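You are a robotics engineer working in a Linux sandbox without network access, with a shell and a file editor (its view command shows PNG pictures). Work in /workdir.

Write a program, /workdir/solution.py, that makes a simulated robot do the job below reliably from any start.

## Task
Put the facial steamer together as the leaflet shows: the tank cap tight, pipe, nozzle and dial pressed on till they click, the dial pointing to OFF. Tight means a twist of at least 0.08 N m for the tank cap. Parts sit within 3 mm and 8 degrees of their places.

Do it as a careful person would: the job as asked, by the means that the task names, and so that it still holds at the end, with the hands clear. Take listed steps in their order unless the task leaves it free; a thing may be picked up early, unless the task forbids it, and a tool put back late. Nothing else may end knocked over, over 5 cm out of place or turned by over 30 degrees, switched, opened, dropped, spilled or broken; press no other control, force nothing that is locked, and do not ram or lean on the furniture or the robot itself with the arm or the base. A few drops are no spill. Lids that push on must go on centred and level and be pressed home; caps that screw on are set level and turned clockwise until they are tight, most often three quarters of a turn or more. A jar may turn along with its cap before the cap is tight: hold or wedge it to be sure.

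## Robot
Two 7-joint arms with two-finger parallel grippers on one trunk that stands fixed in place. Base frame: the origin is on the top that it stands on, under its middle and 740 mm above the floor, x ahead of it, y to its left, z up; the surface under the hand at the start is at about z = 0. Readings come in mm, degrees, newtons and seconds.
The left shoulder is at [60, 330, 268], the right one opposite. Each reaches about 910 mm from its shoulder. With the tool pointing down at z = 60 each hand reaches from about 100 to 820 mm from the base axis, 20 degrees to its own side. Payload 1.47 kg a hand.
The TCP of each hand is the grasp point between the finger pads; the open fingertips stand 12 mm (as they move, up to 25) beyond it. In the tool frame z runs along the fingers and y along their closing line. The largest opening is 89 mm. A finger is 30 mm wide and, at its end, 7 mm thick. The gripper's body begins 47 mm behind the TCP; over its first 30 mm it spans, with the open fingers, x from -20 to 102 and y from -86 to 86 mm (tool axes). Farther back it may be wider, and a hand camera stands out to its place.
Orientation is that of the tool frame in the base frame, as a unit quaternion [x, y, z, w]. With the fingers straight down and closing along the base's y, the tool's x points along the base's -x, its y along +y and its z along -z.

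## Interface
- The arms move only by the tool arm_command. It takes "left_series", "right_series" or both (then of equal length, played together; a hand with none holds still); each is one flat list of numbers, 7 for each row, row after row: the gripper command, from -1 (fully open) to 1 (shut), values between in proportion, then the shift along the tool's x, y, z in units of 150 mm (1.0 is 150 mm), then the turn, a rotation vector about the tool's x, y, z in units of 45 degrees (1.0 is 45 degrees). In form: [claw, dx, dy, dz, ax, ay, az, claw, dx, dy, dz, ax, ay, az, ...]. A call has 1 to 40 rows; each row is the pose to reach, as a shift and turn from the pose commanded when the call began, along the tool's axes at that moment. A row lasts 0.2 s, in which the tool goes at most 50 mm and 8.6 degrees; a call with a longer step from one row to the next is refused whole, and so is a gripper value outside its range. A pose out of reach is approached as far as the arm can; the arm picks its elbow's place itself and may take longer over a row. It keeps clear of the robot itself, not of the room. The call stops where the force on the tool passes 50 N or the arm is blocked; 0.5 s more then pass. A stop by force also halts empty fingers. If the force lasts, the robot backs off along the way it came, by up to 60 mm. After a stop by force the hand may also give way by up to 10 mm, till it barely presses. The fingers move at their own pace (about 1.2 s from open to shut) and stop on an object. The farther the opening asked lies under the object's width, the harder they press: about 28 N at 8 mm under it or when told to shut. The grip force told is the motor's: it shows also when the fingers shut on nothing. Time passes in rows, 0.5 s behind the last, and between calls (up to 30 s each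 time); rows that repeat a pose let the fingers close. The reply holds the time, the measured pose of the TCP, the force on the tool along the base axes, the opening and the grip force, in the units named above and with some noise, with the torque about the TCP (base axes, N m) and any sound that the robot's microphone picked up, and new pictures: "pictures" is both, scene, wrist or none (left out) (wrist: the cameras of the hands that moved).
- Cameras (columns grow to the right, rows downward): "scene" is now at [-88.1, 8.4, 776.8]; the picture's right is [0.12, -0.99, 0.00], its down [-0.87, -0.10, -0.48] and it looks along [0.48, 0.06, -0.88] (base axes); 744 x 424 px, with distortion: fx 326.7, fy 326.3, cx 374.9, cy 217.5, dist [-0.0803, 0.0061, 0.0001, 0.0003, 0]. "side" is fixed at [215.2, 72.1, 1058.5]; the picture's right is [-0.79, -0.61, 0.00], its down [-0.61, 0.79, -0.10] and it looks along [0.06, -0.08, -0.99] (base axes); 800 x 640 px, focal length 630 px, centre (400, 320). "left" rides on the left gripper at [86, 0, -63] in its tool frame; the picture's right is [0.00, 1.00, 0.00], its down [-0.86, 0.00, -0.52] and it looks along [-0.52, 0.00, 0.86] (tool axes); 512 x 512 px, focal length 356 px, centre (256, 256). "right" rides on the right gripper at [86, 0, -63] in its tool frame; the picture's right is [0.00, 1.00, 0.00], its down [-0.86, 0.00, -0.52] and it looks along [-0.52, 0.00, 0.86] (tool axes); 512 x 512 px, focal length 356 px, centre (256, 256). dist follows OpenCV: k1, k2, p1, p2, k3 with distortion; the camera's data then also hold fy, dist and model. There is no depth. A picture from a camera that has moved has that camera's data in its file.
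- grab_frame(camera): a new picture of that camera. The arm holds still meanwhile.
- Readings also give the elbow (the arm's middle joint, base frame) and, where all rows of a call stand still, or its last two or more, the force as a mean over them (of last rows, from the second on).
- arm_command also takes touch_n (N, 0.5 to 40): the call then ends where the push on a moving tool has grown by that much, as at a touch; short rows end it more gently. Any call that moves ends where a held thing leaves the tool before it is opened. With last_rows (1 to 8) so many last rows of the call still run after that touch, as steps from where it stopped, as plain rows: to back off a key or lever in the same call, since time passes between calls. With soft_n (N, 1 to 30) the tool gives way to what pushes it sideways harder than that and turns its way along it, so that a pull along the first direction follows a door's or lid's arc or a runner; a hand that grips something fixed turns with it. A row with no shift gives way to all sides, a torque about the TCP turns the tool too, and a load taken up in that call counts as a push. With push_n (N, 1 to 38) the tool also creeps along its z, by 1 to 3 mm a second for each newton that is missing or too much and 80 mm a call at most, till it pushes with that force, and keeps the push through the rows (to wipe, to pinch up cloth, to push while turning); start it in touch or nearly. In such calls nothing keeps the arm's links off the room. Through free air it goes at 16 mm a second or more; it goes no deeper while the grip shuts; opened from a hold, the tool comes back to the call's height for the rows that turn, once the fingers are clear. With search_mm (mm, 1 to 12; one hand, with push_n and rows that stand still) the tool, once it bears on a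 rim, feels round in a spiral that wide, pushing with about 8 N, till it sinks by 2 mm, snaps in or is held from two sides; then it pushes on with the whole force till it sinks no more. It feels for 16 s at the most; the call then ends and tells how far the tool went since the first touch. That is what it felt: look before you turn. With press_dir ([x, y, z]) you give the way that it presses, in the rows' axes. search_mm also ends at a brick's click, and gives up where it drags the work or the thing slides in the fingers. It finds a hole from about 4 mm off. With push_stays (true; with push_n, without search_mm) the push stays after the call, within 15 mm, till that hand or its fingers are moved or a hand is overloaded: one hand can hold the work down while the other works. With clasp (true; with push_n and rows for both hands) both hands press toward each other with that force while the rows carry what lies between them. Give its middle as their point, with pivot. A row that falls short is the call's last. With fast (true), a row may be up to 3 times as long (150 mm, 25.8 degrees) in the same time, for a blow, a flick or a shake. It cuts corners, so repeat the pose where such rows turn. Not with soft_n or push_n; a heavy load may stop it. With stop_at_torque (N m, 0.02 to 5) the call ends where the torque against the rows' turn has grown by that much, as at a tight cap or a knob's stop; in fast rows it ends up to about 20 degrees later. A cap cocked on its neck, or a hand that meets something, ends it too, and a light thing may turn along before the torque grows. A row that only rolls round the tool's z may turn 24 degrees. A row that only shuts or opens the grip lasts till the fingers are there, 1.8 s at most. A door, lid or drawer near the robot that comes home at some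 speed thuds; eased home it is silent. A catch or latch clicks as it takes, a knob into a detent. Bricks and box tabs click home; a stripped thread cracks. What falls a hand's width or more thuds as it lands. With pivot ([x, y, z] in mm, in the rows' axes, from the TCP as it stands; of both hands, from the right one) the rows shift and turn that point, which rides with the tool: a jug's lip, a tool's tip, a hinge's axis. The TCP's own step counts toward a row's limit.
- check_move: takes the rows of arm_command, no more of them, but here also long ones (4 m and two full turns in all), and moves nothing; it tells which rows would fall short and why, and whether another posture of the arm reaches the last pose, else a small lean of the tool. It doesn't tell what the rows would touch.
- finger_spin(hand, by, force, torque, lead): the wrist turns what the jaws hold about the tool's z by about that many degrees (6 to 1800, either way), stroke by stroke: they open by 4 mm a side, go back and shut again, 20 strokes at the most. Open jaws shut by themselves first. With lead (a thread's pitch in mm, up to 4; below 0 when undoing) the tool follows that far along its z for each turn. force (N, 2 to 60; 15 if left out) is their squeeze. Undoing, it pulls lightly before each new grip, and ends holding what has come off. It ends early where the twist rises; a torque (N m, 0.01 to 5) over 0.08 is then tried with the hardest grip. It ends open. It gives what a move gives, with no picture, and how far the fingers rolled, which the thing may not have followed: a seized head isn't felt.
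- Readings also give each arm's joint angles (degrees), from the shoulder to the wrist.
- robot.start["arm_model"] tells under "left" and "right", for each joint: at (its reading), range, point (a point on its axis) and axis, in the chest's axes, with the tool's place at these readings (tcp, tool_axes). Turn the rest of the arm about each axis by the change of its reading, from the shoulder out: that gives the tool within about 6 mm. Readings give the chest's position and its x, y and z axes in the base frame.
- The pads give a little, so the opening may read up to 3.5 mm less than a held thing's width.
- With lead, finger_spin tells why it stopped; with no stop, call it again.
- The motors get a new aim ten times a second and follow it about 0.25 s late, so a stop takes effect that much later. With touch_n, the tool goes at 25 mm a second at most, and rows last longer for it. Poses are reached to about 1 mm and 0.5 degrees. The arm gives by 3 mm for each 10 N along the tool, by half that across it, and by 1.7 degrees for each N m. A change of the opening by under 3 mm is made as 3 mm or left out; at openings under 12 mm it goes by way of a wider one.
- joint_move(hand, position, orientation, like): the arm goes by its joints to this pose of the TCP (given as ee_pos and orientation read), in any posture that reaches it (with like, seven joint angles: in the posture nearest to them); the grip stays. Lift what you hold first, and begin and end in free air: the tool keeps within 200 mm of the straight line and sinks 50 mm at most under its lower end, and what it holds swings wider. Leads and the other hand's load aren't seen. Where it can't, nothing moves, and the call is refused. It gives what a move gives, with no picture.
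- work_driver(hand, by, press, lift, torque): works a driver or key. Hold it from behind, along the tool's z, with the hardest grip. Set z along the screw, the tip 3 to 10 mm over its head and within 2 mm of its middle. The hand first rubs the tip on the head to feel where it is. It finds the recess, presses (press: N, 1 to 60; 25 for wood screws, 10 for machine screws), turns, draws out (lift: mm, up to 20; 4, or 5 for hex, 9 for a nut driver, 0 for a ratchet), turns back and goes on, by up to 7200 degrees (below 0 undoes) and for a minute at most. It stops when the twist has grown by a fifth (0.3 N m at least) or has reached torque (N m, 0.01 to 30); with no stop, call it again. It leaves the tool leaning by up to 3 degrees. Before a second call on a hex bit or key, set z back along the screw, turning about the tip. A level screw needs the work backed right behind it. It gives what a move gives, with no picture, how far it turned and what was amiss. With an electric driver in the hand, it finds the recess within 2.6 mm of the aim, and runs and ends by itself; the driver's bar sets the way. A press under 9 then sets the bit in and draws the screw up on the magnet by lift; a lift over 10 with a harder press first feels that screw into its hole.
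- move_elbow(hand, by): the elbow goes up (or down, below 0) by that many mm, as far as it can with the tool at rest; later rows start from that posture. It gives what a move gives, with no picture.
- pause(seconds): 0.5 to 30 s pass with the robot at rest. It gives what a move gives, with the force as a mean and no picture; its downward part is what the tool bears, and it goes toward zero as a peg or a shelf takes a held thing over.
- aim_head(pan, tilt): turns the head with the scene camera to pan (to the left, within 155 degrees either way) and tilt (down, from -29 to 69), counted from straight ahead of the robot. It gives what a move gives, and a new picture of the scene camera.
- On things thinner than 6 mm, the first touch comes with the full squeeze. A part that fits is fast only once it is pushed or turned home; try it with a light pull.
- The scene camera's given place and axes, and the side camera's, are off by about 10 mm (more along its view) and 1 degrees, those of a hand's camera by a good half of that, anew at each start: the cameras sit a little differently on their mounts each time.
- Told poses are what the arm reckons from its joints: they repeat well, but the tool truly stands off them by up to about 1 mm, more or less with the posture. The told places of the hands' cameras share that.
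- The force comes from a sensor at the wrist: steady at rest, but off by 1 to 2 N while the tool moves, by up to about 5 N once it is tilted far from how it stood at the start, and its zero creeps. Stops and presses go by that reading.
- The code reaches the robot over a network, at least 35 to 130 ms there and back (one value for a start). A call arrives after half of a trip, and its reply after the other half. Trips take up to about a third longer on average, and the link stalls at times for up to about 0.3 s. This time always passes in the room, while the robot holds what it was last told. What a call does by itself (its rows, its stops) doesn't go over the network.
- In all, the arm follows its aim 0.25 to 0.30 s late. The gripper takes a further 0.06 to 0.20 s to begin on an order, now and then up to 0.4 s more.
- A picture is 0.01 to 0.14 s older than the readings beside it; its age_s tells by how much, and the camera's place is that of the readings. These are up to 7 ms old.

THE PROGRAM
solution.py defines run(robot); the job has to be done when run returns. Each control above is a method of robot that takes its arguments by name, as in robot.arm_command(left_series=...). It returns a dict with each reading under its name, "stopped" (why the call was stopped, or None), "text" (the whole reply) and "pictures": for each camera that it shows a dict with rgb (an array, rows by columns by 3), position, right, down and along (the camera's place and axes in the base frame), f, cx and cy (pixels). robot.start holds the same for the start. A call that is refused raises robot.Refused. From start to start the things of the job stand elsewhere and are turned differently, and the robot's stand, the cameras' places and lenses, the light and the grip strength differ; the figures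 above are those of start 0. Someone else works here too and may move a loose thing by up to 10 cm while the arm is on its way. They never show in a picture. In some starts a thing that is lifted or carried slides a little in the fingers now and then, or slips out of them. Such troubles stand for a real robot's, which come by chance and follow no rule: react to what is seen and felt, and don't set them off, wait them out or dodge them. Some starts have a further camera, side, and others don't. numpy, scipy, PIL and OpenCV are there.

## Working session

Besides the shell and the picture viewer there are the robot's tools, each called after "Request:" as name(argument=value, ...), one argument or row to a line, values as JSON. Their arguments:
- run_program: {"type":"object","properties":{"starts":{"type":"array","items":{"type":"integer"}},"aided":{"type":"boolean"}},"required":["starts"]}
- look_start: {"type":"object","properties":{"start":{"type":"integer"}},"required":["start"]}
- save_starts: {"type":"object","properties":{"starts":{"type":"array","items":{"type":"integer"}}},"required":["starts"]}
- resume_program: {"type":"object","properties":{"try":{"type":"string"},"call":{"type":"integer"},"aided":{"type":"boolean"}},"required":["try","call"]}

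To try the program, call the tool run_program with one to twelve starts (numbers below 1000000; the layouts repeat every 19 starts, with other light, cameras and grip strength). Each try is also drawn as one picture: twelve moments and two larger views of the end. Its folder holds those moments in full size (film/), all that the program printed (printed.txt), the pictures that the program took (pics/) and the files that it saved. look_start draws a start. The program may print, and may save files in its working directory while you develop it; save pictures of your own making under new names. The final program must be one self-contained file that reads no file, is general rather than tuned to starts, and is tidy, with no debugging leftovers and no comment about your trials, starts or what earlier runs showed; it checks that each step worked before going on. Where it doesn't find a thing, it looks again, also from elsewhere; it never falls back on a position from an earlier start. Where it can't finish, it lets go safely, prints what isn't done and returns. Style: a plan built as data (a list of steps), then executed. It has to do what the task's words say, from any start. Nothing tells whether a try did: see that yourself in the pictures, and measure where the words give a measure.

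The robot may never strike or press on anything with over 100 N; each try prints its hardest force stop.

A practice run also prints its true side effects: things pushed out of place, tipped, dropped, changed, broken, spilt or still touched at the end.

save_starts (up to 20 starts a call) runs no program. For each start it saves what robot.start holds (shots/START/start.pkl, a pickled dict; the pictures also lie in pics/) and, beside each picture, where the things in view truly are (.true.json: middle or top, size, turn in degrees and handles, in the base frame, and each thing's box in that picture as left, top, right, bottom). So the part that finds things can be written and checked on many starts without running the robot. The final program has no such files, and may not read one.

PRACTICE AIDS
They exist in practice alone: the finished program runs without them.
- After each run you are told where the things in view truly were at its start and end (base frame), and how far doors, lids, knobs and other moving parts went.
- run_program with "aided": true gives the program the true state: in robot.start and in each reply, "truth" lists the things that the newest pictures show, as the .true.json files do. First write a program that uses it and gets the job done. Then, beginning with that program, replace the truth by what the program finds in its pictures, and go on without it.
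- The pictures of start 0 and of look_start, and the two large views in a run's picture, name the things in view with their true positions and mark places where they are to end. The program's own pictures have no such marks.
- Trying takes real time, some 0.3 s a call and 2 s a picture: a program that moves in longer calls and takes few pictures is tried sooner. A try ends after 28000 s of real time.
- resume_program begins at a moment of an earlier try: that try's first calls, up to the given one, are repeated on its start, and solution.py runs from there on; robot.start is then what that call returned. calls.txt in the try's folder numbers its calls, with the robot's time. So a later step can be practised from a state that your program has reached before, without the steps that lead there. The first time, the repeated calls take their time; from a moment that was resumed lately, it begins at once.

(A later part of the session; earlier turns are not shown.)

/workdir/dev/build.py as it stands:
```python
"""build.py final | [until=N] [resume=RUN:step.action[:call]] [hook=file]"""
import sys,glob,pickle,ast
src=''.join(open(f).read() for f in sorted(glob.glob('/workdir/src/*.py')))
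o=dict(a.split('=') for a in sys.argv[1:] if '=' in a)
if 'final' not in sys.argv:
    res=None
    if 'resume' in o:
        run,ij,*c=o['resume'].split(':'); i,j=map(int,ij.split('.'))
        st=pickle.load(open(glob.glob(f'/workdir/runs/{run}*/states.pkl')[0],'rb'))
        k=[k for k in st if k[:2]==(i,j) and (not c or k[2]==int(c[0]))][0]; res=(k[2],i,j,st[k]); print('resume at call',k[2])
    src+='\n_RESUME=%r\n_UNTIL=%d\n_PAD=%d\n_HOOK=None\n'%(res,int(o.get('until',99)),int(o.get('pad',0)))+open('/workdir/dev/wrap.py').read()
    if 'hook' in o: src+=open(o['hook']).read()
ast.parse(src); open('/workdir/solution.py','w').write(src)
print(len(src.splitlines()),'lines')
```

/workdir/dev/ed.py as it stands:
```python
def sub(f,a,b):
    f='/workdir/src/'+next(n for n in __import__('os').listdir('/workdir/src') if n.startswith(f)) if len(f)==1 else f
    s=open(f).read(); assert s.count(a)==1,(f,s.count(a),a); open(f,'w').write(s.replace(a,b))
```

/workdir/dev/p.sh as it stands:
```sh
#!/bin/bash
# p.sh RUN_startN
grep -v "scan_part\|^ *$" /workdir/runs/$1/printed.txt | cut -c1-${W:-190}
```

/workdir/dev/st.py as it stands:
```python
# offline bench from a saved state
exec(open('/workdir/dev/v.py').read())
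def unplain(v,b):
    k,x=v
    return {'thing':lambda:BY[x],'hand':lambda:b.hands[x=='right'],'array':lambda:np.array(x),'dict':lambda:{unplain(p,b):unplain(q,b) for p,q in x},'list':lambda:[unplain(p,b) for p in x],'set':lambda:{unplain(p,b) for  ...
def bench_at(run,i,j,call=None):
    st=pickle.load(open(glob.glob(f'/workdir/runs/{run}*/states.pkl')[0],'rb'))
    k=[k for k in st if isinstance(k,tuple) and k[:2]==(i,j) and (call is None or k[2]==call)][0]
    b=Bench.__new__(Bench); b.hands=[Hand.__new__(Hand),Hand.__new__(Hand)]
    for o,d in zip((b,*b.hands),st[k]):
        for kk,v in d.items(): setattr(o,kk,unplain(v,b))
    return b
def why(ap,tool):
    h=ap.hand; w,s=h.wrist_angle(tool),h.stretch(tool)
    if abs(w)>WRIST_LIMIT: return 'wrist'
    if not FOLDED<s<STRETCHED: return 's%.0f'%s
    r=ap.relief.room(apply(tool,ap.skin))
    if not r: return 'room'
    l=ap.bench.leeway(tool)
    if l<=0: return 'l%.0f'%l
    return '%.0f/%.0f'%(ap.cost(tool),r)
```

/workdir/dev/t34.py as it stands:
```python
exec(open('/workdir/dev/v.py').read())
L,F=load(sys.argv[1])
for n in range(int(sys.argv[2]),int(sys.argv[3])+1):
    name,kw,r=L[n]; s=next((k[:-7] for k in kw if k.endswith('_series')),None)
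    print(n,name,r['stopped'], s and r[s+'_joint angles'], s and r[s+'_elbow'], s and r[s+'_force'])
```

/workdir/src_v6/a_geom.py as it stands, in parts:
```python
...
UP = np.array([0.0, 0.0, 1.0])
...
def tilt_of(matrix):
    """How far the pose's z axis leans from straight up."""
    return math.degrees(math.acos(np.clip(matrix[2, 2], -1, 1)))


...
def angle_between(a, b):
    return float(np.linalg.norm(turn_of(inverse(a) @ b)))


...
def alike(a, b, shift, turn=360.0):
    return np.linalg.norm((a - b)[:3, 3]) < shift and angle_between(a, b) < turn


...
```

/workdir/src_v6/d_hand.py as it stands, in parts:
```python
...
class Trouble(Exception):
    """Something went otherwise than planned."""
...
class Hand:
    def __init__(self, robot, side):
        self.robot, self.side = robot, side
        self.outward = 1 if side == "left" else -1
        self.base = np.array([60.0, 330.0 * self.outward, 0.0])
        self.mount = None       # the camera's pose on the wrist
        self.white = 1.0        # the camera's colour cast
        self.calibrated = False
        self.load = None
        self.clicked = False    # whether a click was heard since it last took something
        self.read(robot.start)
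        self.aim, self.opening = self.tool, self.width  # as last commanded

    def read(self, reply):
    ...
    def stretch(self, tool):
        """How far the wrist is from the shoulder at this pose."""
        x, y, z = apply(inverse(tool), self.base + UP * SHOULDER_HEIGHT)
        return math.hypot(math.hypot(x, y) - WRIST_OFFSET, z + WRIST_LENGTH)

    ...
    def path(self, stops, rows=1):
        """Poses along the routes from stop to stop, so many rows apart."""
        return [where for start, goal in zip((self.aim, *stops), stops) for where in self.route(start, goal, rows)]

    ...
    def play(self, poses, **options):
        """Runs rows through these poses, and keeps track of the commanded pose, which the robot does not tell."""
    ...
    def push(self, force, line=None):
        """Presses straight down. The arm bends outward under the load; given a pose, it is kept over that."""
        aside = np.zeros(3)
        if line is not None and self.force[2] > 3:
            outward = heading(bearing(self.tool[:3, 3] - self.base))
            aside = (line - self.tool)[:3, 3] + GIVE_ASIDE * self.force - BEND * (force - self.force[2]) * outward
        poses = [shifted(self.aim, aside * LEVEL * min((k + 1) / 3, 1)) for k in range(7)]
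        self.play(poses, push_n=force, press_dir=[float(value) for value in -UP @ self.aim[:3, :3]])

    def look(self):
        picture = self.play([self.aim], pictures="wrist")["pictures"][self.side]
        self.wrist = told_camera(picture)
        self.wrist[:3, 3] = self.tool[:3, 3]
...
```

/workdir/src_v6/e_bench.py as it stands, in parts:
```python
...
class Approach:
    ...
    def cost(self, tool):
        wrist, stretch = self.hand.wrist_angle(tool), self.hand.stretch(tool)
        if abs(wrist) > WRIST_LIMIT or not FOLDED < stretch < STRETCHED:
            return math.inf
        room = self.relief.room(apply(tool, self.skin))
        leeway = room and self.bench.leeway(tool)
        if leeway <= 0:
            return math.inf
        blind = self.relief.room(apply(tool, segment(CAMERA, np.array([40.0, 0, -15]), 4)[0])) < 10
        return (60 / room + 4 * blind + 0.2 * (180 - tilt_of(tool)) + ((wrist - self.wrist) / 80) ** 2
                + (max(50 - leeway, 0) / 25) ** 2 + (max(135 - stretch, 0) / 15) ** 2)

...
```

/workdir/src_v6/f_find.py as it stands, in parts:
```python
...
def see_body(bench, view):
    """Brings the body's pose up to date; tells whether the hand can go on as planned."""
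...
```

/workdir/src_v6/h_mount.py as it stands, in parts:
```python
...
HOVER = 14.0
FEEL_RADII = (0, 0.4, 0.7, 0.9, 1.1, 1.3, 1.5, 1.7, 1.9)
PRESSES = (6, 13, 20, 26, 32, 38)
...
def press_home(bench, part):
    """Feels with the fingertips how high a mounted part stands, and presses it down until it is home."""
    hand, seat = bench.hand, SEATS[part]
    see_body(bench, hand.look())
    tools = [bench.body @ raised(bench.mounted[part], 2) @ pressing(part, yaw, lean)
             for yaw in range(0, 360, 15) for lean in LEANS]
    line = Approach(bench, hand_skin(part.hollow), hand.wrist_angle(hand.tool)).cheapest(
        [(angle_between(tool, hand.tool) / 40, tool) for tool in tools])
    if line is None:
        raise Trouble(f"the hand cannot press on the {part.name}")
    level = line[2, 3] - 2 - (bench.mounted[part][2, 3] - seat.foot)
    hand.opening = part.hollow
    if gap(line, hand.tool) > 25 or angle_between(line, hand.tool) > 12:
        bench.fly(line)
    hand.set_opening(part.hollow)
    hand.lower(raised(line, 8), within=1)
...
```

```bash
cd /workdir && cat > dev/t37.py <<'E'
import glob,re,os,sys
for d in sorted(sum((glob.glob('/workdir/runs/%s_*'%p) for p in sys.argv[1:]),[])):
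    txt=open(d+'/printed.txt').read(); out=[]
    for blk in txt.split('== step ')[1:]:
        m=re.match(r'\S+ set_on (\w+)',blk)
        if not m: continue
        n=len(re.findall(r'insert>feel',blk)); side=re.findall(r' (\w) set_on>insert>feel',blk)
        e=re.findall(r'fit body set_on>bring>see_body.*err\[([^\]]*)\]',blk)
        out.append('%s %d%s'%(m[1][:3],n,(side[0]+'('+' '.join(e[-1].split()[:2])+')') if n>1 and e else ''))
    print(os.path.basename(d),' '.join(out))
E
python dev/t37.py 034 035 036 039 041
```

```text
034_start1 fil 1 tan 1 cap 1 pip 1 bas 0 bas 1 wic 1 noz 1 dia 2r(0.2 -0.4)
034_start11 fil 1 tan 1 cap 1 pip 1 bas 1 wic 1 noz 1 dia 1
034_start12 fil 1 tan 1 cap 1 pip 1 bas 1 wic 1 noz 0 noz 0 noz 0 noz 0 noz 0
034_start17 fil 1 tan 1 cap 1 pip 1 bas 1 wic 1 noz 1 dia 7l(-0.2 -0.1)
034_start18 fil 1 tan 1 cap 1 pip 1 bas 1 wic 1 noz 1 dia 3r(-0.2 -0.3)
034_start3 fil 1 tan 1 cap 1 pip 1 bas 1 wic 1 noz 1 dia 2l(0.5 -0.3)
034_start4 fil 1 tan 1 cap 1 pip 1 bas 1 wic 1 noz 1 dia 4l(1.2 0.1)
035_start10 fil 1 tan 1 cap 1 pip 1 bas 1 wic 1 noz 1 dia 1
035_start11 fil 1 tan 1 cap 1 pip 1 bas 1 wic 1 noz 1 dia 1
035_start12 fil 1 tan 1 cap 1 pip 1 bas 1 wic 1 noz 1 noz 1 dia 1
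035_start13 fil 1 tan 1 cap 1 pip 1 bas 1 wic 1 noz 1 noz 1 dia 1
035_start26 fil 1 tan 1 cap 1 pip 1 bas 1 wic 1 noz 1 dia 1
036_start21 fil 0 fil 0 fil 0 fil 0 fil 0
036_start24 fil 0 fil 0 fil 0 fil 0 fil 0
036_start28 fil 0 fil 0 fil 0 fil 0 fil 0
036_start33 fil 1 tan 1 cap 0 cap 1 pip 1 bas 1 wic 1 noz 0 noz 1 dia 0 dia 0 dia 0 dia 0 dia 0
039_start39 fil 1 tan 1 cap 1 pip 1 bas 1 wic 1 noz 1 noz 1 dia 1
039_start40 fil 1 tan 1 cap 1 pip 1 bas 1 wic 1 noz 1 dia 7l(0.6 -0.5)
039_start42 fil 1 tan 1 cap 1 pip 1 bas 1 wic 1 noz 1 dia 1
039_start47 fil 0 fil 0 fil 0 fil 0 fil 0
039_start50 fil 1 tan 1 cap 1 pip 1 bas 1 wic 1 noz 1 dia 1
039_start56 fil 1 tan 1 cap 1 pip 1 bas 1 wic 1 noz 1 noz 1 dia 1
041_start57 fil 1 tan 1 cap 1 pip 1 bas 1 wic 1 noz 1 dia 1
041_start58 fil 1 tan 1 cap 1 pip 1 bas 1 wic 1 noz 1 dia 1
041_start59 fil 1 tan 1 cap 1 pip 1 bas 1 wic 1 noz 1 dia 2l(0.3 -0.7)
041_start60 fil 1 tan 1 cap 1 pip 1 bas 1 wic 1 noz 1 dia 1
041_start61 fil 1 tan 1 cap 1 pip 1 bas 1 wic 1 noz 1 dia 2l(0.7 -0.9)
041_start62 fil 1 tan 1 cap 1 pip 1 bas 1 wic 1 noz 1 noz 1 dia 7l(0.8 -1.5) dia 1
041_start63 fil 1 tan 1 cap 1 pip 1 bas 1 wic 1 noz 1 dia 1
041_start64 fil 1 tan 1 cap 1 pip 1 bas 1 wic 1 noz 1 dia 2l(0.8 -0.6)
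```

```bash
cd /workdir && python - <<'E'
exec(open('dev/ed.py').read())
sub('h',"FEEL_RADII = (0, 0.4, 0.7, 0.9, 1.1, 1.3, 1.5, 1.7, 1.9)","FEEL_RADII = 0.58 * np.sqrt(np.arange(18))  # of the points of a spiral round the place where a seat was seen")
sub('h',"[(angle_between(tool, hand.tool) / 40, tool) for tool in tools])","[(angle_between(tool, hand.tool) / 40 + max(160 - hand.stretch(tool), 0) / 20, tool) for tool in tools])")
sub('d',"""        self.clicked = False    # whether a click was heard since it last took something
""","""        self.clicked = False    # whether a click was heard since it last took something
        self.blocked = []       # poses at which the arm could not press
""")
sub('d',"""        self.play(poses, push_n=force, press_dir=[float(value) for value in -UP @ self.aim[:3, :3]])
""","""        self.play(poses, push_n=force, press_dir=[float(value) for value in -UP @ self.aim[:3, :3]])
        if "blocked" in (self.stopped or "") and not self.clicked:
            self.blocked.append(self.tool)
            raise Trouble(f"the {self.side} arm cannot press as it stands")
""")
sub('e',"""        return (60 / room + 4 * blind + 0.2 * (180 - tilt_of(tool)) + ((wrist - self.wrist) / 80) ** 2
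""","""        blocked = sum(alike(tool, other, 15, 10) for other in self.hand.blocked)
        return (60 / room + 4 * blind + 10 * blocked + 0.2 * (180 - tilt_of(tool)) + ((wrist - self.wrist) / 80) ** 2
""")
E
awk 'length>120' src/*.py; grep -n "def bench_at" -A8 dev/st.py | head -12; sed -i 's/^    return b$/    for h in b.hands: h.__dict__.setdefault("blocked",[])\n    return b/' dev/st.py; grep -rh "stopped in row" runs/0[34]*/printed.txt | grep -o "hand): [^;]*" | sed 's/[0-9]\+/N/g' | sort | uniq -c
```

```text
6:def bench_at(run,i,j,call=None):
7-    st=pickle.load(open(glob.glob(f'/workdir/runs/{run}*/states.pkl')[0],'rb'))
8-    k=[k for k in st if isinstance(k,tuple) and k[:2]==(i,j) and (call is None or k[2]==call)][0]
9-    b=Bench.__new__(Bench); b.hands=[Hand.__new__(Hand),Hand.__new__(Hand)]
10-    for o,d in zip((b,*b.hands),st[k]):
11-        for kk,v in d.items(): setattr(o,kk,unplain(v,b))
12-    return b
13-def why(ap,tool):
14-    h=ap.hand; w,s=h.wrist_angle(tool),h.stretch(tool)
      7 hand): the arm was blocked (arm near the robot's body)
    813 hand): the force on the tool changed by as much as was asked
      3 hand): the force on the tool passed its limit at N N (the readings are from after the stop)
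      3 hand): the held thing left the tool
```

```bash
cd /workdir && python dev/build.py resume=041_start62:10.2:430 pad=1 && sed -i 's| + max(160 - hand.stretch(tool), 0) / 20||' solution.py
```

```text
resume at call 430
2265 lines
```

Request:
resume_program(
  try="041_start62",
  call=430,
  aided=true,
)

```text
start 62: the program ran to its end; ended at 818 s after 34 calls; force stops 0; side effects: none; picture: runs/043_start62/film.png
truly, at the start (base frame, mm): steamer body middle [246.0, 73.0, 32.0], turned -89.0 degrees; charcoal filter middle [295.0, 307.0, 19.0], turned -90.0 degrees; water tank middle [285.0, 372.0, 53.0], turned -90.0 degrees; aroma basket middle [220.0, -197.0, 18.0], turned -76.0 degrees; aroma wick middle [289.0, -185.0, 23.0], turned -76.0 degrees; tank cap middle [225.0, 242.0, 13.0], turned -90.0 degrees; steam pipe middle [322.0, -336.0, 54.0], turned -76.0 degrees; swivel nozzle middle [294.0, -259.0, 41.0], turned -56.0 degrees; dial knob middle [295.0, 247.0, 13.0], turned -150.0 degrees; steamer leaflet middle [532.0, -8.0, 133.0], turned -84.0 degrees; right steamer tray middle [270.0, -272.0, 7.0], turned -76.0 degrees; aloe stock carton middle [640.0, 665.0, 55.0], turned -88.0 degrees; left steamer tray middle [255.0, 327.0, 7.0], turned -90.0 degrees
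truly, at the end (base frame, mm): steamer body middle [246.0, 73.0, 32.0], turned -89.0 degrees; water tank middle [267.0, 115.0, 94.0], turned -60.0 degrees; tank cap middle [267.0, 115.0, 139.0], turned -15.0 degrees; steam pipe middle [269.0, 29.0, 95.0], turned -16.0 degrees; swivel nozzle middle [260.0, 29.0, 169.0], turned -89.0 degrees; dial knob middle [209.0, 72.0, 54.0], turned -89.0 degrees; right steamer tray middle [270.0, -272.0, 7.0], turned -76.0 degrees; left steamer tray middle [255.0, 327.0, 7.0], turned -90.0 degrees; olive stock carton middle [640.0, -380.0, 55.0], turned -92.0 degrees; honey stock carton middle [640.0, 425.0, 55.0], turned -91.0 degrees; steamer leaflet middle [532.0, -8.0, 133.0], turned -84.0 degrees; aloe stock carton middle [640.0, 665.0, 55.0], turned -88.0 degrees
                                                                                                                                                                                                                                                                                                                                                                                                                                                                                                                                                                                                                                                                                                                                                                                                                                                                                                                                                                                                                                                                                                                                                                                                                                                                                                                                                                                                                                                                                                                                                                                                                                          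                                                                                                                                                                                                                                                                                                                                                                                                                                                                                                                                                                                                                                                                                                                                                                                                                                                                                               
TROUBLES
 (442, 'the left arm cannot press as it stands')
```

```bash
cd /workdir && python dev/build.py pad=1
```

```text
2265 lines
```

Request:
run_program(
  starts=[65,66,67,68,69,70,71,72,73,74,75],
  aided=true,
)

```text
start 65: the program ran to its end; ended at 769 s after 406 calls; force stops 0; side effects: none; picture: runs/044_start65/film.png
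truly, at the start (base frame, mm): steamer body middle [260.0, 66.0, 32.0], turned -100.0 degrees; charcoal filter middle [300.0, 308.0, 19.0], turned -90.0 degrees; water tank middle [290.0, 373.0, 53.0], turned -90.0 degrees; aroma basket middle [221.0, -182.0, 18.0], turned -79.0 degrees; aroma wick middle [291.0, -173.0, 23.0], turned -79.0 degrees; tank cap middle [230.0, 243.0, 13.0], turned -90.0 degrees; steam pipe middle [316.0, -326.0, 54.0], turned -79.0 degrees; swivel nozzle middle [292.0, -247.0, 41.0], turned -59.0 degrees; dial knob middle [300.0, 248.0, 13.0], turned -150.0 degrees; steamer leaflet middle [547.0, 69.0, 133.0], turned -85.0 degrees; right steamer tray middle [267.0, -260.0, 7.0], turned -79.0 degrees; left steamer tray middle [260.0, 328.0, 7.0], turned -90.0 degrees; olive stock carton middle [640.0, -380.0, 55.0], turned -92.0 degrees; honey stock carton middle [640.0, 425.0, 55.0], turned -91.0 degrees
truly, at the end (base frame, mm): steamer body middle [260.0, 65.0, 32.0], turned -100.0 degrees; charcoal filter middle [290.0, 103.0, 60.0], turned -85.0 degrees; water tank middle [290.0, 103.0, 94.0], turned -60.0 degrees; aroma basket middle [274.0, 18.0, 141.0], turned -59.0 degrees; aroma wick middle [274.0, 18.0, 149.0], turned -59.0 degrees; tank cap middle [290.0, 103.0, 139.0], turned 165.0 degrees; steam pipe middle [274.0, 18.0, 95.0], turned -14.0 degrees; swivel nozzle middle [265.0, 20.0, 168.0], turned -100.0 degrees; dial knob middle [224.0, 72.0, 54.0], turned -101.0 degrees; right steamer tray middle [267.0, -260.0, 7.0], turned -79.0 degrees; left steamer tray middle [260.0, 328.0, 7.0], turned -90.0 degrees; olive stock carton middle [640.0, -380.0, 55.0], turned -92.0 degrees; honey stock carton middle [640.0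, 425.0, 55.0], turned -91.0 degrees; aloe stock carton middle [640.0, 665.0, 55.0], turned -88.0 degrees
                                                                                                                                                                                                                                                                                                                                                                                                                                                                                                                                                                                                                                                                                                                                                                                                                                                                                                                                                                                                                                                                                                                                                                                                                                                                                                                                                                                                                                                                                                                                                                                                                                                                                                                                                                                                                                                                                                                                                                                                                                                                                                                                                                                                                                                                                                                                                                                      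                                                                                                                                                                                                    
TROUBLES

start 66: the program ran to its end; ended at 795 s after 478 calls; force stops 0; side effects: none; picture: runs/044_start66/film.png
truly, at the start (base frame, mm): steamer body middle [207.0, -193.0, 32.0], turned -73.0 degrees; charcoal filter middle [245.0, 57.0, 19.0], turned -90.0 degrees; water tank middle [235.0, 122.0, 53.0], turned -90.0 degrees; aroma basket middle [178.0, -437.0, 18.0], turned -93.0 degrees; aroma wick middle [248.0, -446.0, 23.0], turned -93.0 degrees; tank cap middle [175.0, -8.0, 13.0], turned -90.0 degrees; steam pipe middle [235.0, -600.0, 54.0], turned -93.0 degrees; swivel nozzle middle [231.0, -518.0, 41.0], turned -73.0 degrees; dial knob middle [245.0, -3.0, 13.0], turned -150.0 degrees; steamer leaflet middle [481.0, -267.0, 133.0], turned -100.0 degrees; left steamer tray middle [205.0, 77.0, 7.0], turned -90.0 degrees; honey stock carton middle [590.0, 175.0, 55.0], turned -91.0 degrees; right steamer tray middle [204.0, -524.0, 7.0], turned -93.0 degrees
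truly, at the end (base frame, mm): steamer body middle [209.0, -195.0, 32.0], turned -95.0 degrees; charcoal filter middle [234.0, -155.0, 60.0], turned 175.0 degrees; water tank middle [234.0, -155.0, 94.0], turned -75.0 degrees; aroma basket middle [227.0, -240.0, 141.0], turned -8.0 degrees; aroma wick middle [227.0, -240.0, 149.0], turned -23.0 degrees; tank cap middle [234.0, -155.0, 139.0], turned 45.0 degrees; steam pipe middle [227.0, -240.0, 95.0], turned -8.0 degrees; swivel nozzle middle [217.0, -240.0, 169.0], turned -95.0 degrees; dial knob middle [172.0, -191.0, 54.0], turned -96.0 degrees; right steamer tray middle [204.0, -524.0, 7.0], turned -93.0 degrees; aloe stock carton middle [590.0, 415.0, 55.0], turned -88.0 degrees; honey stock carton middle [590.0, 175.0, 55.0], turned -91.0 degrees; olive stock carton middle [590.0, -630.0, 55.0], turned -92.0 degrees; left steamer tray middle [205.0, 77.0, 7.0], turned -90.0 degrees
                                                                                                                                                                                                                                                                                                                                                                                                                                                                                                                                                                                                                                                                                                                                                                                                                                                                                                                                                                                                                                                                                                                                                                                                                                                                                                                                                                                                                                                                                                 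                                                                                                                                                                                                                                                                                                                                                                                                                                                                                                                                                                                                                                                                                                                                                                                                                                                                                                                                                                                                                                                                                         
TROUBLES

start 67: the program ran to its end; ended at 834 s after 496 calls; force stops 0; side effects: steamer body is still touched; picture: runs/044_start67/film.png
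truly, at the start (base frame, mm): steamer body middle [214.0, -240.0, 32.0], turned -90.0 degrees; charcoal filter middle [245.0, 7.0, 19.0], turned -90.0 degrees; water tank middle [235.0, 72.0, 53.0], turned -90.0 degrees; aroma basket middle [174.0, -459.0, 18.0], turned -85.0 degrees; aroma wick middle [244.0, -458.0, 23.0], turned -85.0 degrees; tank cap middle [175.0, -58.0, 13.0], turned -90.0 degrees; steam pipe middle [252.0, -613.0, 54.0], turned -85.0 degrees; swivel nozzle middle [237.0, -532.0, 41.0], turned -65.0 degrees; dial knob middle [245.0, -53.0, 13.0], turned -150.0 degrees; honey stock carton middle [590.0, 125.0, 55.0], turned -91.0 degrees; steamer leaflet middle [490.0, -323.0, 133.0], turned -99.0 degrees; right steamer tray middle [211.0, -541.0, 7.0], turned -85.0 degrees; left steamer tray middle [205.0, 27.0, 7.0], turned -90.0 degrees
truly, at the end (base frame, mm): steamer body middle [220.0, -241.0, 32.0], turned -110.0 degrees; charcoal filter middle [255.0, -208.0, 60.0], turned 160.0 degrees; water tank middle [255.0, -208.0, 94.0], turned -68.0 degrees; aroma basket middle [226.0, -289.0, 141.0], turned -179.0 degrees; aroma wick middle [226.0, -289.0, 149.0], turned -30.0 degrees; tank cap middle [255.0, -208.0, 139.0], turned 36.0 degrees; steam pipe middle [226.0, -289.0, 95.0], turned -15.0 degrees; swivel nozzle middle [217.0, -287.0, 168.0], turned -109.0 degrees; dial knob middle [185.0, -228.0, 54.0], turned -110.0 degrees; right steamer tray middle [211.0, -541.0, 7.0], turned -85.0 degrees; aloe stock carton middle [590.0, 365.0, 55.0], turned -88.0 degrees; honey stock carton middle [590.0, 125.0, 55.0], turned -91.0 degrees; steamer leaflet middle [490.0, -323.0, 133.0], turned -99.0 degrees; olive stock carton middle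 [590.0, -680.0, 55.0], turned -92.0 degrees
                                                                                                                                                                                                                                                                                                                                                                                                                                                                                                                                                                                                                                                                                                                                                                                                                                                                                                                                                                                                                                                                                                                                                                                                                                                                                                                                                                                                                                                                                                                                                                                                                                                                                                                                                                                                                                                                                                                                                                                                                                                                                                                                                                                                                                                                                                                                                                                                                                                   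                                                                                                                                       
TROUBLES

start 68: the program ran to its end; ended at 782 s after 470 calls; force stops 0; side effects: none; picture: runs/044_start68/film.png
truly, at the start (base frame, mm): steamer body middle [204.0, -244.0, 32.0], turned -78.0 degrees; charcoal filter middle [245.0, 7.0, 19.0], turned -90.0 degrees; water tank middle [235.0, 72.0, 53.0], turned -90.0 degrees; aroma basket middle [163.0, -437.0, 18.0], turned -89.0 degrees; aroma wick middle [233.0, -441.0, 23.0], turned -89.0 degrees; tank cap middle [175.0, -58.0, 13.0], turned -90.0 degrees; steam pipe middle [231.0, -596.0, 54.0], turned -89.0 degrees; swivel nozzle middle [221.0, -514.0, 41.0], turned -69.0 degrees; dial knob middle [245.0, -53.0, 13.0], turned -150.0 degrees; steamer leaflet middle [470.0, -279.0, 133.0], turned -101.0 degrees; honey stock carton middle [590.0, 125.0, 55.0], turned -91.0 degrees; left steamer tray middle [205.0, 27.0, 7.0], turned -90.0 degrees; right steamer tray middle [194.0, -522.0, 7.0], turned -89.0 degrees
truly, at the end (base frame, mm): steamer body middle [206.0, -205.0, 32.0], turned -97.0 degrees; charcoal filter middle [233.0, -166.0, 60.0], turned 173.0 degrees; water tank middle [232.0, -167.0, 94.0], turned -62.0 degrees; aroma basket middle [222.0, -252.0, 141.0], turned -21.0 degrees; aroma wick middle [222.0, -252.0, 149.0], turned -6.0 degrees; tank cap middle [232.0, -167.0, 139.0], turned 43.0 degrees; steam pipe middle [222.0, -252.0, 95.0], turned -6.0 degrees; swivel nozzle middle [213.0, -251.0, 168.0], turned -97.0 degrees; dial knob middle [169.0, -200.0, 54.0], turned -98.0 degrees; right steamer tray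 middle [194.0, -522.0, 7.0], turned -89.0 degrees; aloe stock carton middle [590.0, 365.0, 55.0], turned -88.0 degrees; honey stock carton middle [590.0, 125.0, 55.0], turned -91.0 degrees; olive stock carton middle [590.0, -680.0, 55.0], turned -92.0 degrees
                                                                                                                                                                                                                                                                                                                                                                                                                                                                                                                                                                                                                                                                                                                                                                                                                                                                                                                                                                                                                                                                                                                                                                                                                                                                                                                                                                                                                                                                                                                                                                                                                                                                                                                                                                                                                                                                                                                                                                                                                                                                                                                                                                                                                           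                                                                                                                                                                                                                                                                                                                                                               
TROUBLES

start 69: the program ran to its end; ended at 815 s after 494 calls; force stops 0; side effects: none; picture: runs/044_start69/film.png
truly, at the start (base frame, mm): steamer body middle [193.0, -178.0, 32.0], turned -83.0 degrees; charcoal filter middle [245.0, 57.0, 19.0], turned -90.0 degrees; water tank middle [235.0, 122.0, 53.0], turned -90.0 degrees; aroma basket middle [173.0, -409.0, 18.0], turned -90.0 degrees; aroma wick middle [243.0, -414.0, 23.0], turned -90.0 degrees; tank cap middle [175.0, -8.0, 13.0], turned -90.0 degrees; steam pipe middle [237.0, -569.0, 54.0], turned -90.0 degrees; swivel nozzle middle [230.0, -487.0, 41.0], turned -70.0 degrees; dial knob middle [245.0, -3.0, 13.0], turned -150.0 degrees; steamer leaflet middle [481.0, -194.0, 133.0], turned -96.0 degrees; honey stock carton middle [590.0, 175.0, 55.0], turned -91.0 degrees; left steamer tray middle [205.0, 77.0, 7.0], turned -90.0 degrees; right steamer tray middle [203.0, -494.0, 7.0], turned -90.0 degrees
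truly, at the end (base frame, mm): steamer body middle [232.0, -200.0, 32.0], turned -105.0 degrees; charcoal filter middle [264.0, -164.0, 60.0], turned -180.0 degrees; water tank middle [263.0, -164.0, 94.0], turned -64.0 degrees; aroma basket middle [241.0, -248.0, 141.0], turned -31.0 degrees; aroma wick middle [242.0, -247.0, 149.0], turned -1.0 degrees; tank cap middle [263.0, -164.0, 139.0], turned 45.0 degrees; steam pipe middle [242.0, -248.0, 95.0], turned -5.0 degrees; swivel nozzle middle [231.0, -246.0, 169.0], turned -104.0 degrees; dial knob middle [196.0, -190.0, 54.0], turned -105.0 degrees; right steamer tray middle [203.0, -494.0, 7.0], turned -90.0 degrees; aloe stock carton middle [590.0, 415.0, 55.0], turned -88.0 degrees; honey stock carton middle [590.0, 175.0, 55.0], turned -91.0 degrees; olive stock carton middle [590.0, -630.0, 55.0], turned -92.0 degrees; left steamer tray middle [205.0, 77.0, 7.0], turned -90.0 degrees
                                                                                                                                                                                                                                                                                                                                                                                                                                                                                                                                                                                                                                                                                                                                                                                                                                                                                                                                                                                                                                                                                                                                                                                                                                                                                                                                                                                                                                                                                             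                                                                                                                                                                                                                                                                                                                                                                                                                                                                                                                                                                                                                                                                                                                                                                                                                                                                                                                                                                                                                                                       
TROUBLES
 (410, 'the nozzle is 6 degrees off')

start 70: the program ran to its end; ended at 814 s after 470 calls; force stops 0; side effects: none; picture: runs/044_start70/film.png
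truly, at the start (base frame, mm): steamer body middle [193.0, -203.0, 32.0], turned -88.0 degrees; charcoal filter middle [248.0, 57.0, 19.0], turned -91.0 degrees; water tank middle [238.0, 122.0, 53.0], turned -91.0 degrees; aroma basket middle [165.0, -441.0, 18.0], turned -81.0 degrees; aroma wick middle [235.0, -435.0, 23.0], turned -81.0 degrees; tank cap middle [177.0, -7.0, 13.0], turned -91.0 degrees; steam pipe middle [254.0, -589.0, 54.0], turned -81.0 degrees; swivel nozzle middle [233.0, -510.0, 41.0], turned -61.0 degrees; dial knob middle [247.0, -3.0, 13.0], turned -151.0 degrees; steamer leaflet middle [508.0, -239.0, 133.0], turned -86.0 degrees; left steamer tray middle [208.0, 77.0, 7.0], turned -91.0 degrees; honey stock carton middle [590.0, 175.0, 55.0], turned -91.0 degrees; right steamer tray middle [208.0, -521.0, 7.0], turned -81.0 degrees; olive stock carton middle [590.0, -630.0, 55.0], turned -92.0 degrees
truly, at the end (base frame, mm): steamer body middle [195.0, -206.0, 32.0], turned -109.0 degrees; charcoal filter middle [229.0, -173.0, 60.0], turned 176.0 degrees; water tank middle [229.0, -174.0, 94.0], turned -24.0 degrees; aroma basket middle [202.0, -254.0, 141.0], turned -10.0 degrees; aroma wick middle [202.0, -254.0, 149.0], turned -25.0 degrees; tank cap middle [229.0, -174.0, 139.0], turned 81.0 degrees; steam pipe middle [202.0, -255.0, 95.0], turned 6.0 degrees; swivel nozzle middle [193.0, -252.0, 168.0], turned -108.0 degrees; dial knob middle [160.0, -194.0, 54.0], turned -109.0 degrees; right steamer tray middle [208.0, -521.0, 7.0], turned -81.0 degrees; aloe stock carton middle [590.0, 415.0, 55.0], turned -88.0 degrees; honey stock carton middle [590.0, 175.0, 55.0], turned -91.0 degrees; left steamer tray middle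 [208.0, 77.0, 7.0], turned -91.0 degrees; olive stock carton middle [590.0, -630.0, 55.0], turned -92.0 degrees
                                                                                                                                                                                                                                                                                                                                                                                                                                                                                                                                                                                                                                                                                                                                                                                                                                                                                                                                                                                                                                                                                                                                                                                                                                                                                                                                                                                                                                                                                                                                                                                                                                                                                                                                                                                                                                                                                                                                                                                                                                                                                                                                                                                                                                                                                                                                                                               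                                                                                                                                                                                                           
TROUBLES

start 71: the program ran to its end; ended at 783 s after 432 calls; force stops 0; side effects: none; picture: runs/044_start71/film.png
truly, at the start (base frame, mm): steamer body middle [308.0, 23.0, 32.0], turned -78.0 degrees; charcoal filter middle [345.0, 257.0, 19.0], turned -90.0 degrees; water tank middle [335.0, 322.0, 53.0], turned -90.0 degrees; aroma basket middle [273.0, -208.0, 18.0], turned -80.0 degrees; aroma wick middle [343.0, -200.0, 23.0], turned -80.0 degrees; tank cap middle [275.0, 192.0, 13.0], turned -90.0 degrees; steam pipe middle [366.0, -354.0, 54.0], turned -80.0 degrees; swivel nozzle middle [343.0, -274.0, 41.0], turned -60.0 degrees; dial knob middle [345.0, 197.0, 13.0], turned -150.0 degrees; steamer leaflet middle [564.0, -81.0, 133.0], turned -91.0 degrees; right steamer tray middle [318.0, -286.0, 7.0], turned -80.0 degrees; left steamer tray middle [305.0, 277.0, 7.0], turned -90.0 degrees; honey stock carton middle [690.0, 375.0, 55.0], turned -91.0 degrees; olive stock carton middle [690.0, -430.0, 55.0], turned -92.0 degrees
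truly, at the end (base frame, mm): steamer body middle [308.0, 23.0, 32.0], turned -78.0 degrees; charcoal filter middle [322.0, 68.0, 60.0], turned -94.0 degrees; water tank middle [321.0, 69.0, 94.0], turned -110.0 degrees; aroma basket middle [339.0, -15.0, 141.0], turned -67.0 degrees; aroma wick middle [339.0, -15.0, 149.0], turned -83.0 degrees; tank cap middle [321.0, 69.0, 139.0], turned -65.0 degrees; steam pipe middle [339.0, -15.0, 95.0], turned -7.0 degrees; swivel nozzle middle [330.0, -17.0, 168.0], turned -78.0 degrees; dial knob middle [272.0, 16.0, 54.0], turned -80.0 degrees; right steamer tray middle [318.0, -286.0, 7.0], turned -80.0 degrees; left steamer tray middle [305.0, 277.0, 7.0], turned -90.0 degrees; olive stock carton middle [690.0, -430.0, 55.0], turned -92.0 degrees; steamer leaflet middle [564.0, -81.0, 133.0], turned -91.0 degrees; honey stock carton middle [690.0, 375.0, 55.0], turned -91.0 degrees; aloe stock carton middle [690.0, 615.0, 55.0], turned -88.0 degrees
                                                                                                                                                                                                                                                                                                                                                                                                                                                                                                                                                                                                                                                                                                                                                                                                                                                                                                                                                                                                                                                                                                                                                                                                                                                                                                                                                                                                                                       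                                                                                                                                                                                                                                                                                                                                                                                                                                                                                                                                                                                                                                                                                                                                                                                                                                                                                                                                                                                                                                                                                                                                                   
TROUBLES

start 72: the program ran to its end; ended at 803 s after 435 calls; force stops 0; side effects: none; picture: runs/044_start72/film.png
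truly, at the start (base frame, mm): steamer body middle [238.0, 81.0, 32.0], turned -88.0 degrees; charcoal filter middle [295.0, 307.0, 19.0], turned -90.0 degrees; water tank middle [285.0, 372.0, 53.0], turned -90.0 degrees; aroma basket middle [221.0, -177.0, 18.0], turned -84.0 degrees; aroma wick middle [291.0, -175.0, 23.0], turned -84.0 degrees; tank cap middle [225.0, 242.0, 13.0], turned -90.0 degrees; steam pipe middle [302.0, -330.0, 54.0], turned -84.0 degrees; swivel nozzle middle [285.0, -249.0, 41.0], turned -64.0 degrees; dial knob middle [295.0, 247.0, 13.0], turned -150.0 degrees; steamer leaflet middle [558.0, 21.0, 133.0], turned -105.0 degrees; left steamer tray middle [255.0, 327.0, 7.0], turned -90.0 degrees; right steamer tray middle [259.0, -259.0, 7.0], turned -84.0 degrees; honey stock carton middle [640.0, 425.0, 55.0], turned -91.0 degrees
truly, at the end (base frame, mm): steamer body middle [238.0, 81.0, 32.0], turned -88.0 degrees; charcoal filter middle [259.0, 123.0, 60.0], turned -88.0 degrees; water tank middle [259.0, 123.0, 94.0], turned 176.0 degrees; aroma basket middle [262.0, 38.0, 141.0], turned -68.0 degrees; aroma wick middle [262.0, 39.0, 149.0], turned -67.0 degrees; tank cap middle [259.0, 123.0, 139.0], turned -139.0 degrees; steam pipe middle [262.0, 38.0, 95.0], turned -22.0 degrees; swivel nozzle middle [253.0, 38.0, 168.0], turned -87.0 degrees; dial knob middle [201.0, 80.0, 54.0], turned -86.0 degrees; right steamer tray middle [259.0, -259.0, 7.0], turned -84.0 degrees; left steamer tray middle [255.0, 327.0, 7.0], turned -90.0 degrees; olive stock carton middle [640.0, -380.0, 55.0], turned -92.0 degrees; honey stock carton middle [640.0, 425.0, 55.0], turned -91.0 degrees; aloe stock carton middle [640.0, 665.0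, 55.0], turned -88.0 degrees
                                                                                                                                                                                                                                                                                                                                                                                                                                                                                                                                                                                                                                                                                                                                                                                                                                                                                                                                                                                                                                                                                                                                                                                                                                                                                                                                                                                                                                                                                                                                                                                                                                                                                                                                                                                                                                                                                                                                                                                                                                                                                                                                                                                                                                                                                                                                                                                                                                                                  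                                                                                                                        
TROUBLES

start 73: the program ran to its end; ended at 741 s after 419 calls; force stops 0; side effects: none; picture: runs/044_start73/film.png
truly, at the start (base frame, mm): steamer body middle [265.0, 82.0, 32.0], turned -92.0 degrees; charcoal filter middle [295.0, 307.0, 19.0], turned -90.0 degrees; water tank middle [285.0, 372.0, 53.0], turned -90.0 degrees; aroma basket middle [222.0, -188.0, 18.0], turned -82.0 degrees; aroma wick middle [292.0, -183.0, 23.0], turned -82.0 degrees; tank cap middle [225.0, 242.0, 13.0], turned -90.0 degrees; steam pipe middle [308.0, -338.0, 54.0], turned -82.0 degrees; swivel nozzle middle [289.0, -257.0, 41.0], turned -62.0 degrees; dial knob middle [295.0, 247.0, 13.0], turned -150.0 degrees; steamer leaflet middle [531.0, -4.0, 133.0], turned -77.0 degrees; left steamer tray middle [255.0, 327.0, 7.0], turned -90.0 degrees; honey stock carton middle [640.0, 425.0, 55.0], turned -91.0 degrees; right steamer tray middle [263.0, -268.0, 7.0], turned -82.0 degrees
truly, at the end (base frame, mm): steamer body middle [265.0, 82.0, 32.0], turned -92.0 degrees; charcoal filter middle [289.0, 123.0, 60.0], turned -62.0 degrees; water tank middle [289.0, 123.0, 94.0], turned -101.0 degrees; aroma basket middle [285.0, 37.0, 141.0], turned -70.0 degrees; aroma wick middle [285.0, 37.0, 149.0], turned -70.0 degrees; tank cap middle [289.0, 123.0, 139.0], turned 138.0 degrees; steam pipe middle [285.0, 37.0, 95.0], turned -24.0 degrees; swivel nozzle middle [276.0, 37.0, 168.0], turned -92.0 degrees; dial knob middle [228.0, 83.0, 54.0], turned -93.0 degrees; right steamer tray middle [263.0, -268.0, 7.0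], turned -82.0 degrees; left steamer tray middle [255.0, 327.0, 7.0], turned -90.0 degrees; olive stock carton middle [640.0, -380.0, 55.0], turned -92.0 degrees; honey stock carton middle [640.0, 425.0, 55.0], turned -91.0 degrees; aloe stock carton middle [640.0, 665.0, 55.0], turned -88.0 degrees; steamer leaflet middle [531.0, -4.0, 133.0], turned -77.0 degrees
                                                                                                                                                                                                                                                                                                                                                                                                                                                                                                                                                                                                                                                                                                                                                                                                                                                                                                                                                                                                                                                                                                                                                                                                                                                                                                                                                                                                                                                                                                                                                                                                                                                                                                                                                                                                                                                                                                                                                                                                                                                                                                               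                                                                                                                                                                                                                                                                                                                                                                                                                                                                           
TROUBLES

start 74: the program ran to its end; ended at 747 s after 415 calls; force stops 0; side effects: none; picture: runs/044_start74/film.png
truly, at the start (base frame, mm): steamer body middle [266.0, 65.0, 32.0], turned -86.0 degrees; charcoal filter middle [295.0, 307.0, 19.0], turned -90.0 degrees; water tank middle [285.0, 372.0, 53.0], turned -90.0 degrees; aroma basket middle [220.0, -168.0, 18.0], turned -92.0 degrees; aroma wick middle [290.0, -175.0, 23.0], turned -92.0 degrees; tank cap middle [225.0, 242.0, 13.0], turned -90.0 degrees; steam pipe middle [279.0, -330.0, 54.0], turned -92.0 degrees; swivel nozzle middle [274.0, -248.0, 41.0], turned -72.0 degrees; dial knob middle [295.0, 247.0, 13.0], turned -150.0 degrees; steamer leaflet middle [531.0, 67.0, 133.0], turned -76.0 degrees; left steamer tray middle [255.0, 327.0, 7.0], turned -90.0 degrees; honey stock carton middle [640.0, 425.0, 55.0], turned -91.0 degrees; right steamer tray middle [247.0, -254.0, 7.0], turned -92.0 degrees
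truly, at the end (base frame, mm): steamer body middle [266.0, 65.0, 32.0], turned -86.0 degrees; charcoal filter middle [285.0, 109.0, 60.0], turned -72.0 degrees; water tank middle [285.0, 109.0, 94.0], turned -68.0 degrees; aroma basket middle [291.0, 23.0, 141.0], turned -72.0 degrees; aroma wick middle [291.0, 23.0, 149.0], turned -58.0 degrees; tank cap middle [285.0, 109.0, 139.0], turned 157.0 degrees; steam pipe middle [291.0, 23.0, 95.0], turned -30.0 degrees; swivel nozzle middle [282.0, 22.0, 168.0], turned -86.0 degrees; dial knob middle [229.0, 63.0, 54.0], turned -87.0 degrees; right steamer tray middle [247.0, -254.0, 7.0], turned -92.0 degrees; left steamer tray middle [255.0, 327.0, 7.0], turned -90.0 degrees; olive stock carton middle [640.0, -380.0, 55.0], turned -92.0 degrees; honey stock carton middle [640.0, 425.0, 55.0], turned -91.0 degrees; aloe stock carton middle [640.0, 665.0, 55.0], turned -88.0 degrees
                                                                                                                                                                                                                                                                                                                                                                                                                                                                                                                                                                                                                                                                                                                                                                                                                                                                                                                                                                                                                                                                                                                                                                                                                                                                                                                                                                                                                                                                                                            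                                                                                                                                                                                                                                                                                                                                                                                                                                                                                                                                                                                                                                                                                                                                                                                                                                                                                                                                                                                                                                                                              
TROUBLES

start 75: the program ran to its end; ended at 823 s after 495 calls; force stops 0; side effects: none; picture: runs/044_start75/film.png
truly, at the start (base frame, mm): steamer body middle [205.0, -201.0, 32.0], turned -81.0 degrees; charcoal filter middle [245.0, 57.0, 19.0], turned -90.0 degrees; water tank middle [235.0, 122.0, 53.0], turned -90.0 degrees; aroma basket middle [175.0, -443.0, 18.0], turned -71.0 degrees; aroma wick middle [243.0, -425.0, 23.0], turned -71.0 degrees; tank cap middle [175.0, -8.0, 13.0], turned -90.0 degrees; steam pipe middle [289.0, -573.0, 54.0], turned -71.0 degrees; swivel nozzle middle [254.0, -498.0, 41.0], turned -51.0 degrees; dial knob middle [245.0, -3.0, 13.0], turned -150.0 degrees; steamer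 leaflet middle [497.0, -242.0, 133.0], turned -89.0 degrees; honey stock carton middle [590.0, 175.0, 55.0], turned -91.0 degrees; left steamer tray middle [205.0, 77.0, 7.0], turned -90.0 degrees
truly, at the end (base frame, mm): steamer body middle [208.0, -204.0, 32.0], turned -102.0 degrees; charcoal filter middle [238.0, -167.0, 60.0], turned -164.0 degrees; water tank middle [238.0, -167.0, 94.0], turned 174.0 degrees; aroma basket middle [220.0, -251.0, 141.0], turned 4.0 degrees; aroma wick middle [220.0, -251.0, 149.0], turned -12.0 degrees; tank cap middle [238.0, -167.0, 139.0], turned -80.0 degrees; steam pipe middle [220.0, -251.0, 95.0], turned 7.0 degrees; swivel nozzle middle [211.0, -250.0, 168.0], turned -102.0 degrees; dial knob middle [171.0, -196.0, 54.0], turned -102.0 degrees; right steamer tray middle [231.0, -513.0, 7.0], turned -71.0 degrees; aloe stock carton middle [590.0, 415.0, 55.0], turned -88.0 degrees; honey stock carton middle [590.0, 175.0, 55.0], turned -91.0 degrees; left steamer tray middle [205.0, 77.0, 7.0], turned -90.0 degrees; olive stock carton middle [590.0, -630.0, 55.0], turned -92.0 degrees
                                                                                                                                                                                                                                                                                                                                                                                                                                                                                                                                                                                                                                                                                                                                                                                                                                                                                                                                                                                                                                                                                                                                                                                                                                                                                        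                                                                                                                                                                                                                                                                                                                                                                                                                                                                                                                                                                                                                                                                                                                                                                                                                                                                                                                                                                                                                                                                                                                                                                                                                                                                                                  
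TROUBLES
```

```bash
cd /workdir; W=220 dev/p.sh 044_start67 | awk '/== step 11.0/,0' | cut -c1-220; ls runs/044_start67/film; python dev/t34.py 044_start67 492 496; python dev/t37.py 044
```

```text
== step 11.0 check_aim dial (call 486, cpu 97)
      truth [185.0, -228.0, 54.0] -110.0 0 [45.0, 62.0]
488 t816 r check_aim>see_aim>overlook>fly>rise>move [ 184.5 -227.7  259.9] yaw-50 j7 -58 F[-0.7 -0.3  2.2] T[0.15, 0.0, 0.05] w69.5  
489 t818 r check_aim>see_aim>overlook>fly>move [ 178.  -223.   259.9] yaw-41 j7 -74 F[0.1 0.2 0.7] T[-0.03, 0.0, -0.01] w69.5  
490 t819 r check_aim>see_aim>overlook>fly>move>raise_elbow [ 177.9 -222.8  259.8] yaw-41 j7 -87 F[0.1 0.  1. ] T[-0.01, 0.0, -0.02] w69.5  
491 t823 r check_aim>see_aim>overlook>lower>feel [ 178.4 -222.4  172. ] yaw-41 j7 -87 F[0.  0.1 1. ] T[-0.03, -0.01, -0.01] w69.5  
492 LOOK r check_aim>see_aim>overlook>look [ 178.4 -222.4  172.2]
      fit body check_aim>see_aim>see_body 0.88/0.83 e229 at[ 220.3 -241.5    0. ] moved[ 0.2 -0.1  0. ] err[ 0.3 -0.5  0. ] -0.1
      fit dial check_aim>see_aim 0.92/1.00 e33 at[ 185.6 -228.9   44.9] moved[ 0.1 -0.  -0.1] err[ 0.6 -0.9 -0.1] -0.1
      mark dial yaw -110.7 true -110.0
== step 12.0 park_both body (call 492, cpu 98)
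      truth [220.0, -241.0, 32.0] -110.0 0 [0.0, 63.0]
493 t826 r park_both>park>move [ 177.6 -222.6  295.7] yaw-41 j7 -87 F[0.1 0.2 0.6] T[-0.03, 0.0, -0.01] w69.5  
494 t831 r park_both>park>move [ 286.6 -507.3  295.9] yaw-199 j7 -4 F[0.2 0.3 1. ] T[-0.05, 0.02, -0.01] w39.7  
495 t833 r park_both>park>move [ 229.  -602.1  295.5] yaw-238 j7 16 F[0.2 0.1 1. ] T[-0.03, 0.02, -0.01] w39.7  
496 t834 r park_both>park>move>raise_elbow [ 229.1 -601.6  295.5] yaw-238 j7 13 F[0.1 0.2 0.9] T[-0.03, 0.0, -0.01] w39.7  
The steamer is put together.
END calls 496 cpu 98
TROUBLES
00_0s.png
01_29s.png
02_59s.png
03_103s.png
04_147s.png
05_209s.png
06_264s.png
07_371s.png
08_513s.png
09_675s.png
10_750s.png
11_834s.png
492 arm_command None [52.7, -74.5, -9.2, 173.3, -9.1, 81.1, -87.3] [-96.1, -549.0, 396.0] [0.1, 0.1, 1.0]
493 arm_command None [54.9, -67.7, -6.1, 151.2, -5.8, 96.4, -87.0] [-80.0, -539.1, 427.0] [0.1, 0.2, 0.6]
494 arm_command None [-9.2, -41.4, -21.0, 138.4, -13.7, 81.3, -4.5] [-98.2, -323.0, 519.9] [0.2, 0.3, 1.0]
495 arm_command None [-23.7, -35.8, -26.3, 134.2, -15.4, 79.0, 15.6] [-70.9, -298.1, 533.0] [0.2, 0.1, 1.0]
496 move_elbow None None None None
044_start65 fil 1 tan 1 cap 1 pip 1 bas 1 wic 1 noz 1 dia 1
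044_start66 fil 1 tan 1 cap 1 pip 1 bas 1 wic 1 noz 1 dia 1
044_start67 fil 1 tan 1 cap 1 pip 1 bas 1 wic 1 noz 1 dia 6r(0.4 -0.3)
044_start68 fil 1 tan 1 cap 1 pip 1 bas 1 wic 1 noz 1 dia 1
044_start69 fil 1 tan 1 cap 1 pip 1 bas 1 wic 1 noz 1 noz 1 dia 1
044_start70 fil 1 tan 1 cap 1 pip 1 bas 1 wic 1 noz 1 dia 1
044_start71 fil 1 tan 1 cap 1 pip 1 bas 1 wic 1 noz 1 dia 2l(0.8 -0.2)
044_start72 fil 1 tan 1 cap 1 pip 1 bas 1 wic 1 noz 1 dia 1
044_start73 fil 1 tan 1 cap 1 pip 1 bas 1 wic 1 noz 1 dia 1
044_start74 fil 1 tan 1 cap 1 pip 1 bas 1 wic 1 noz 1 dia 1
044_start75 fil 1 tan 1 cap 1 pip 1 bas 1 wic 1 noz 1 dia 2r(-0.1 -0.1)
```

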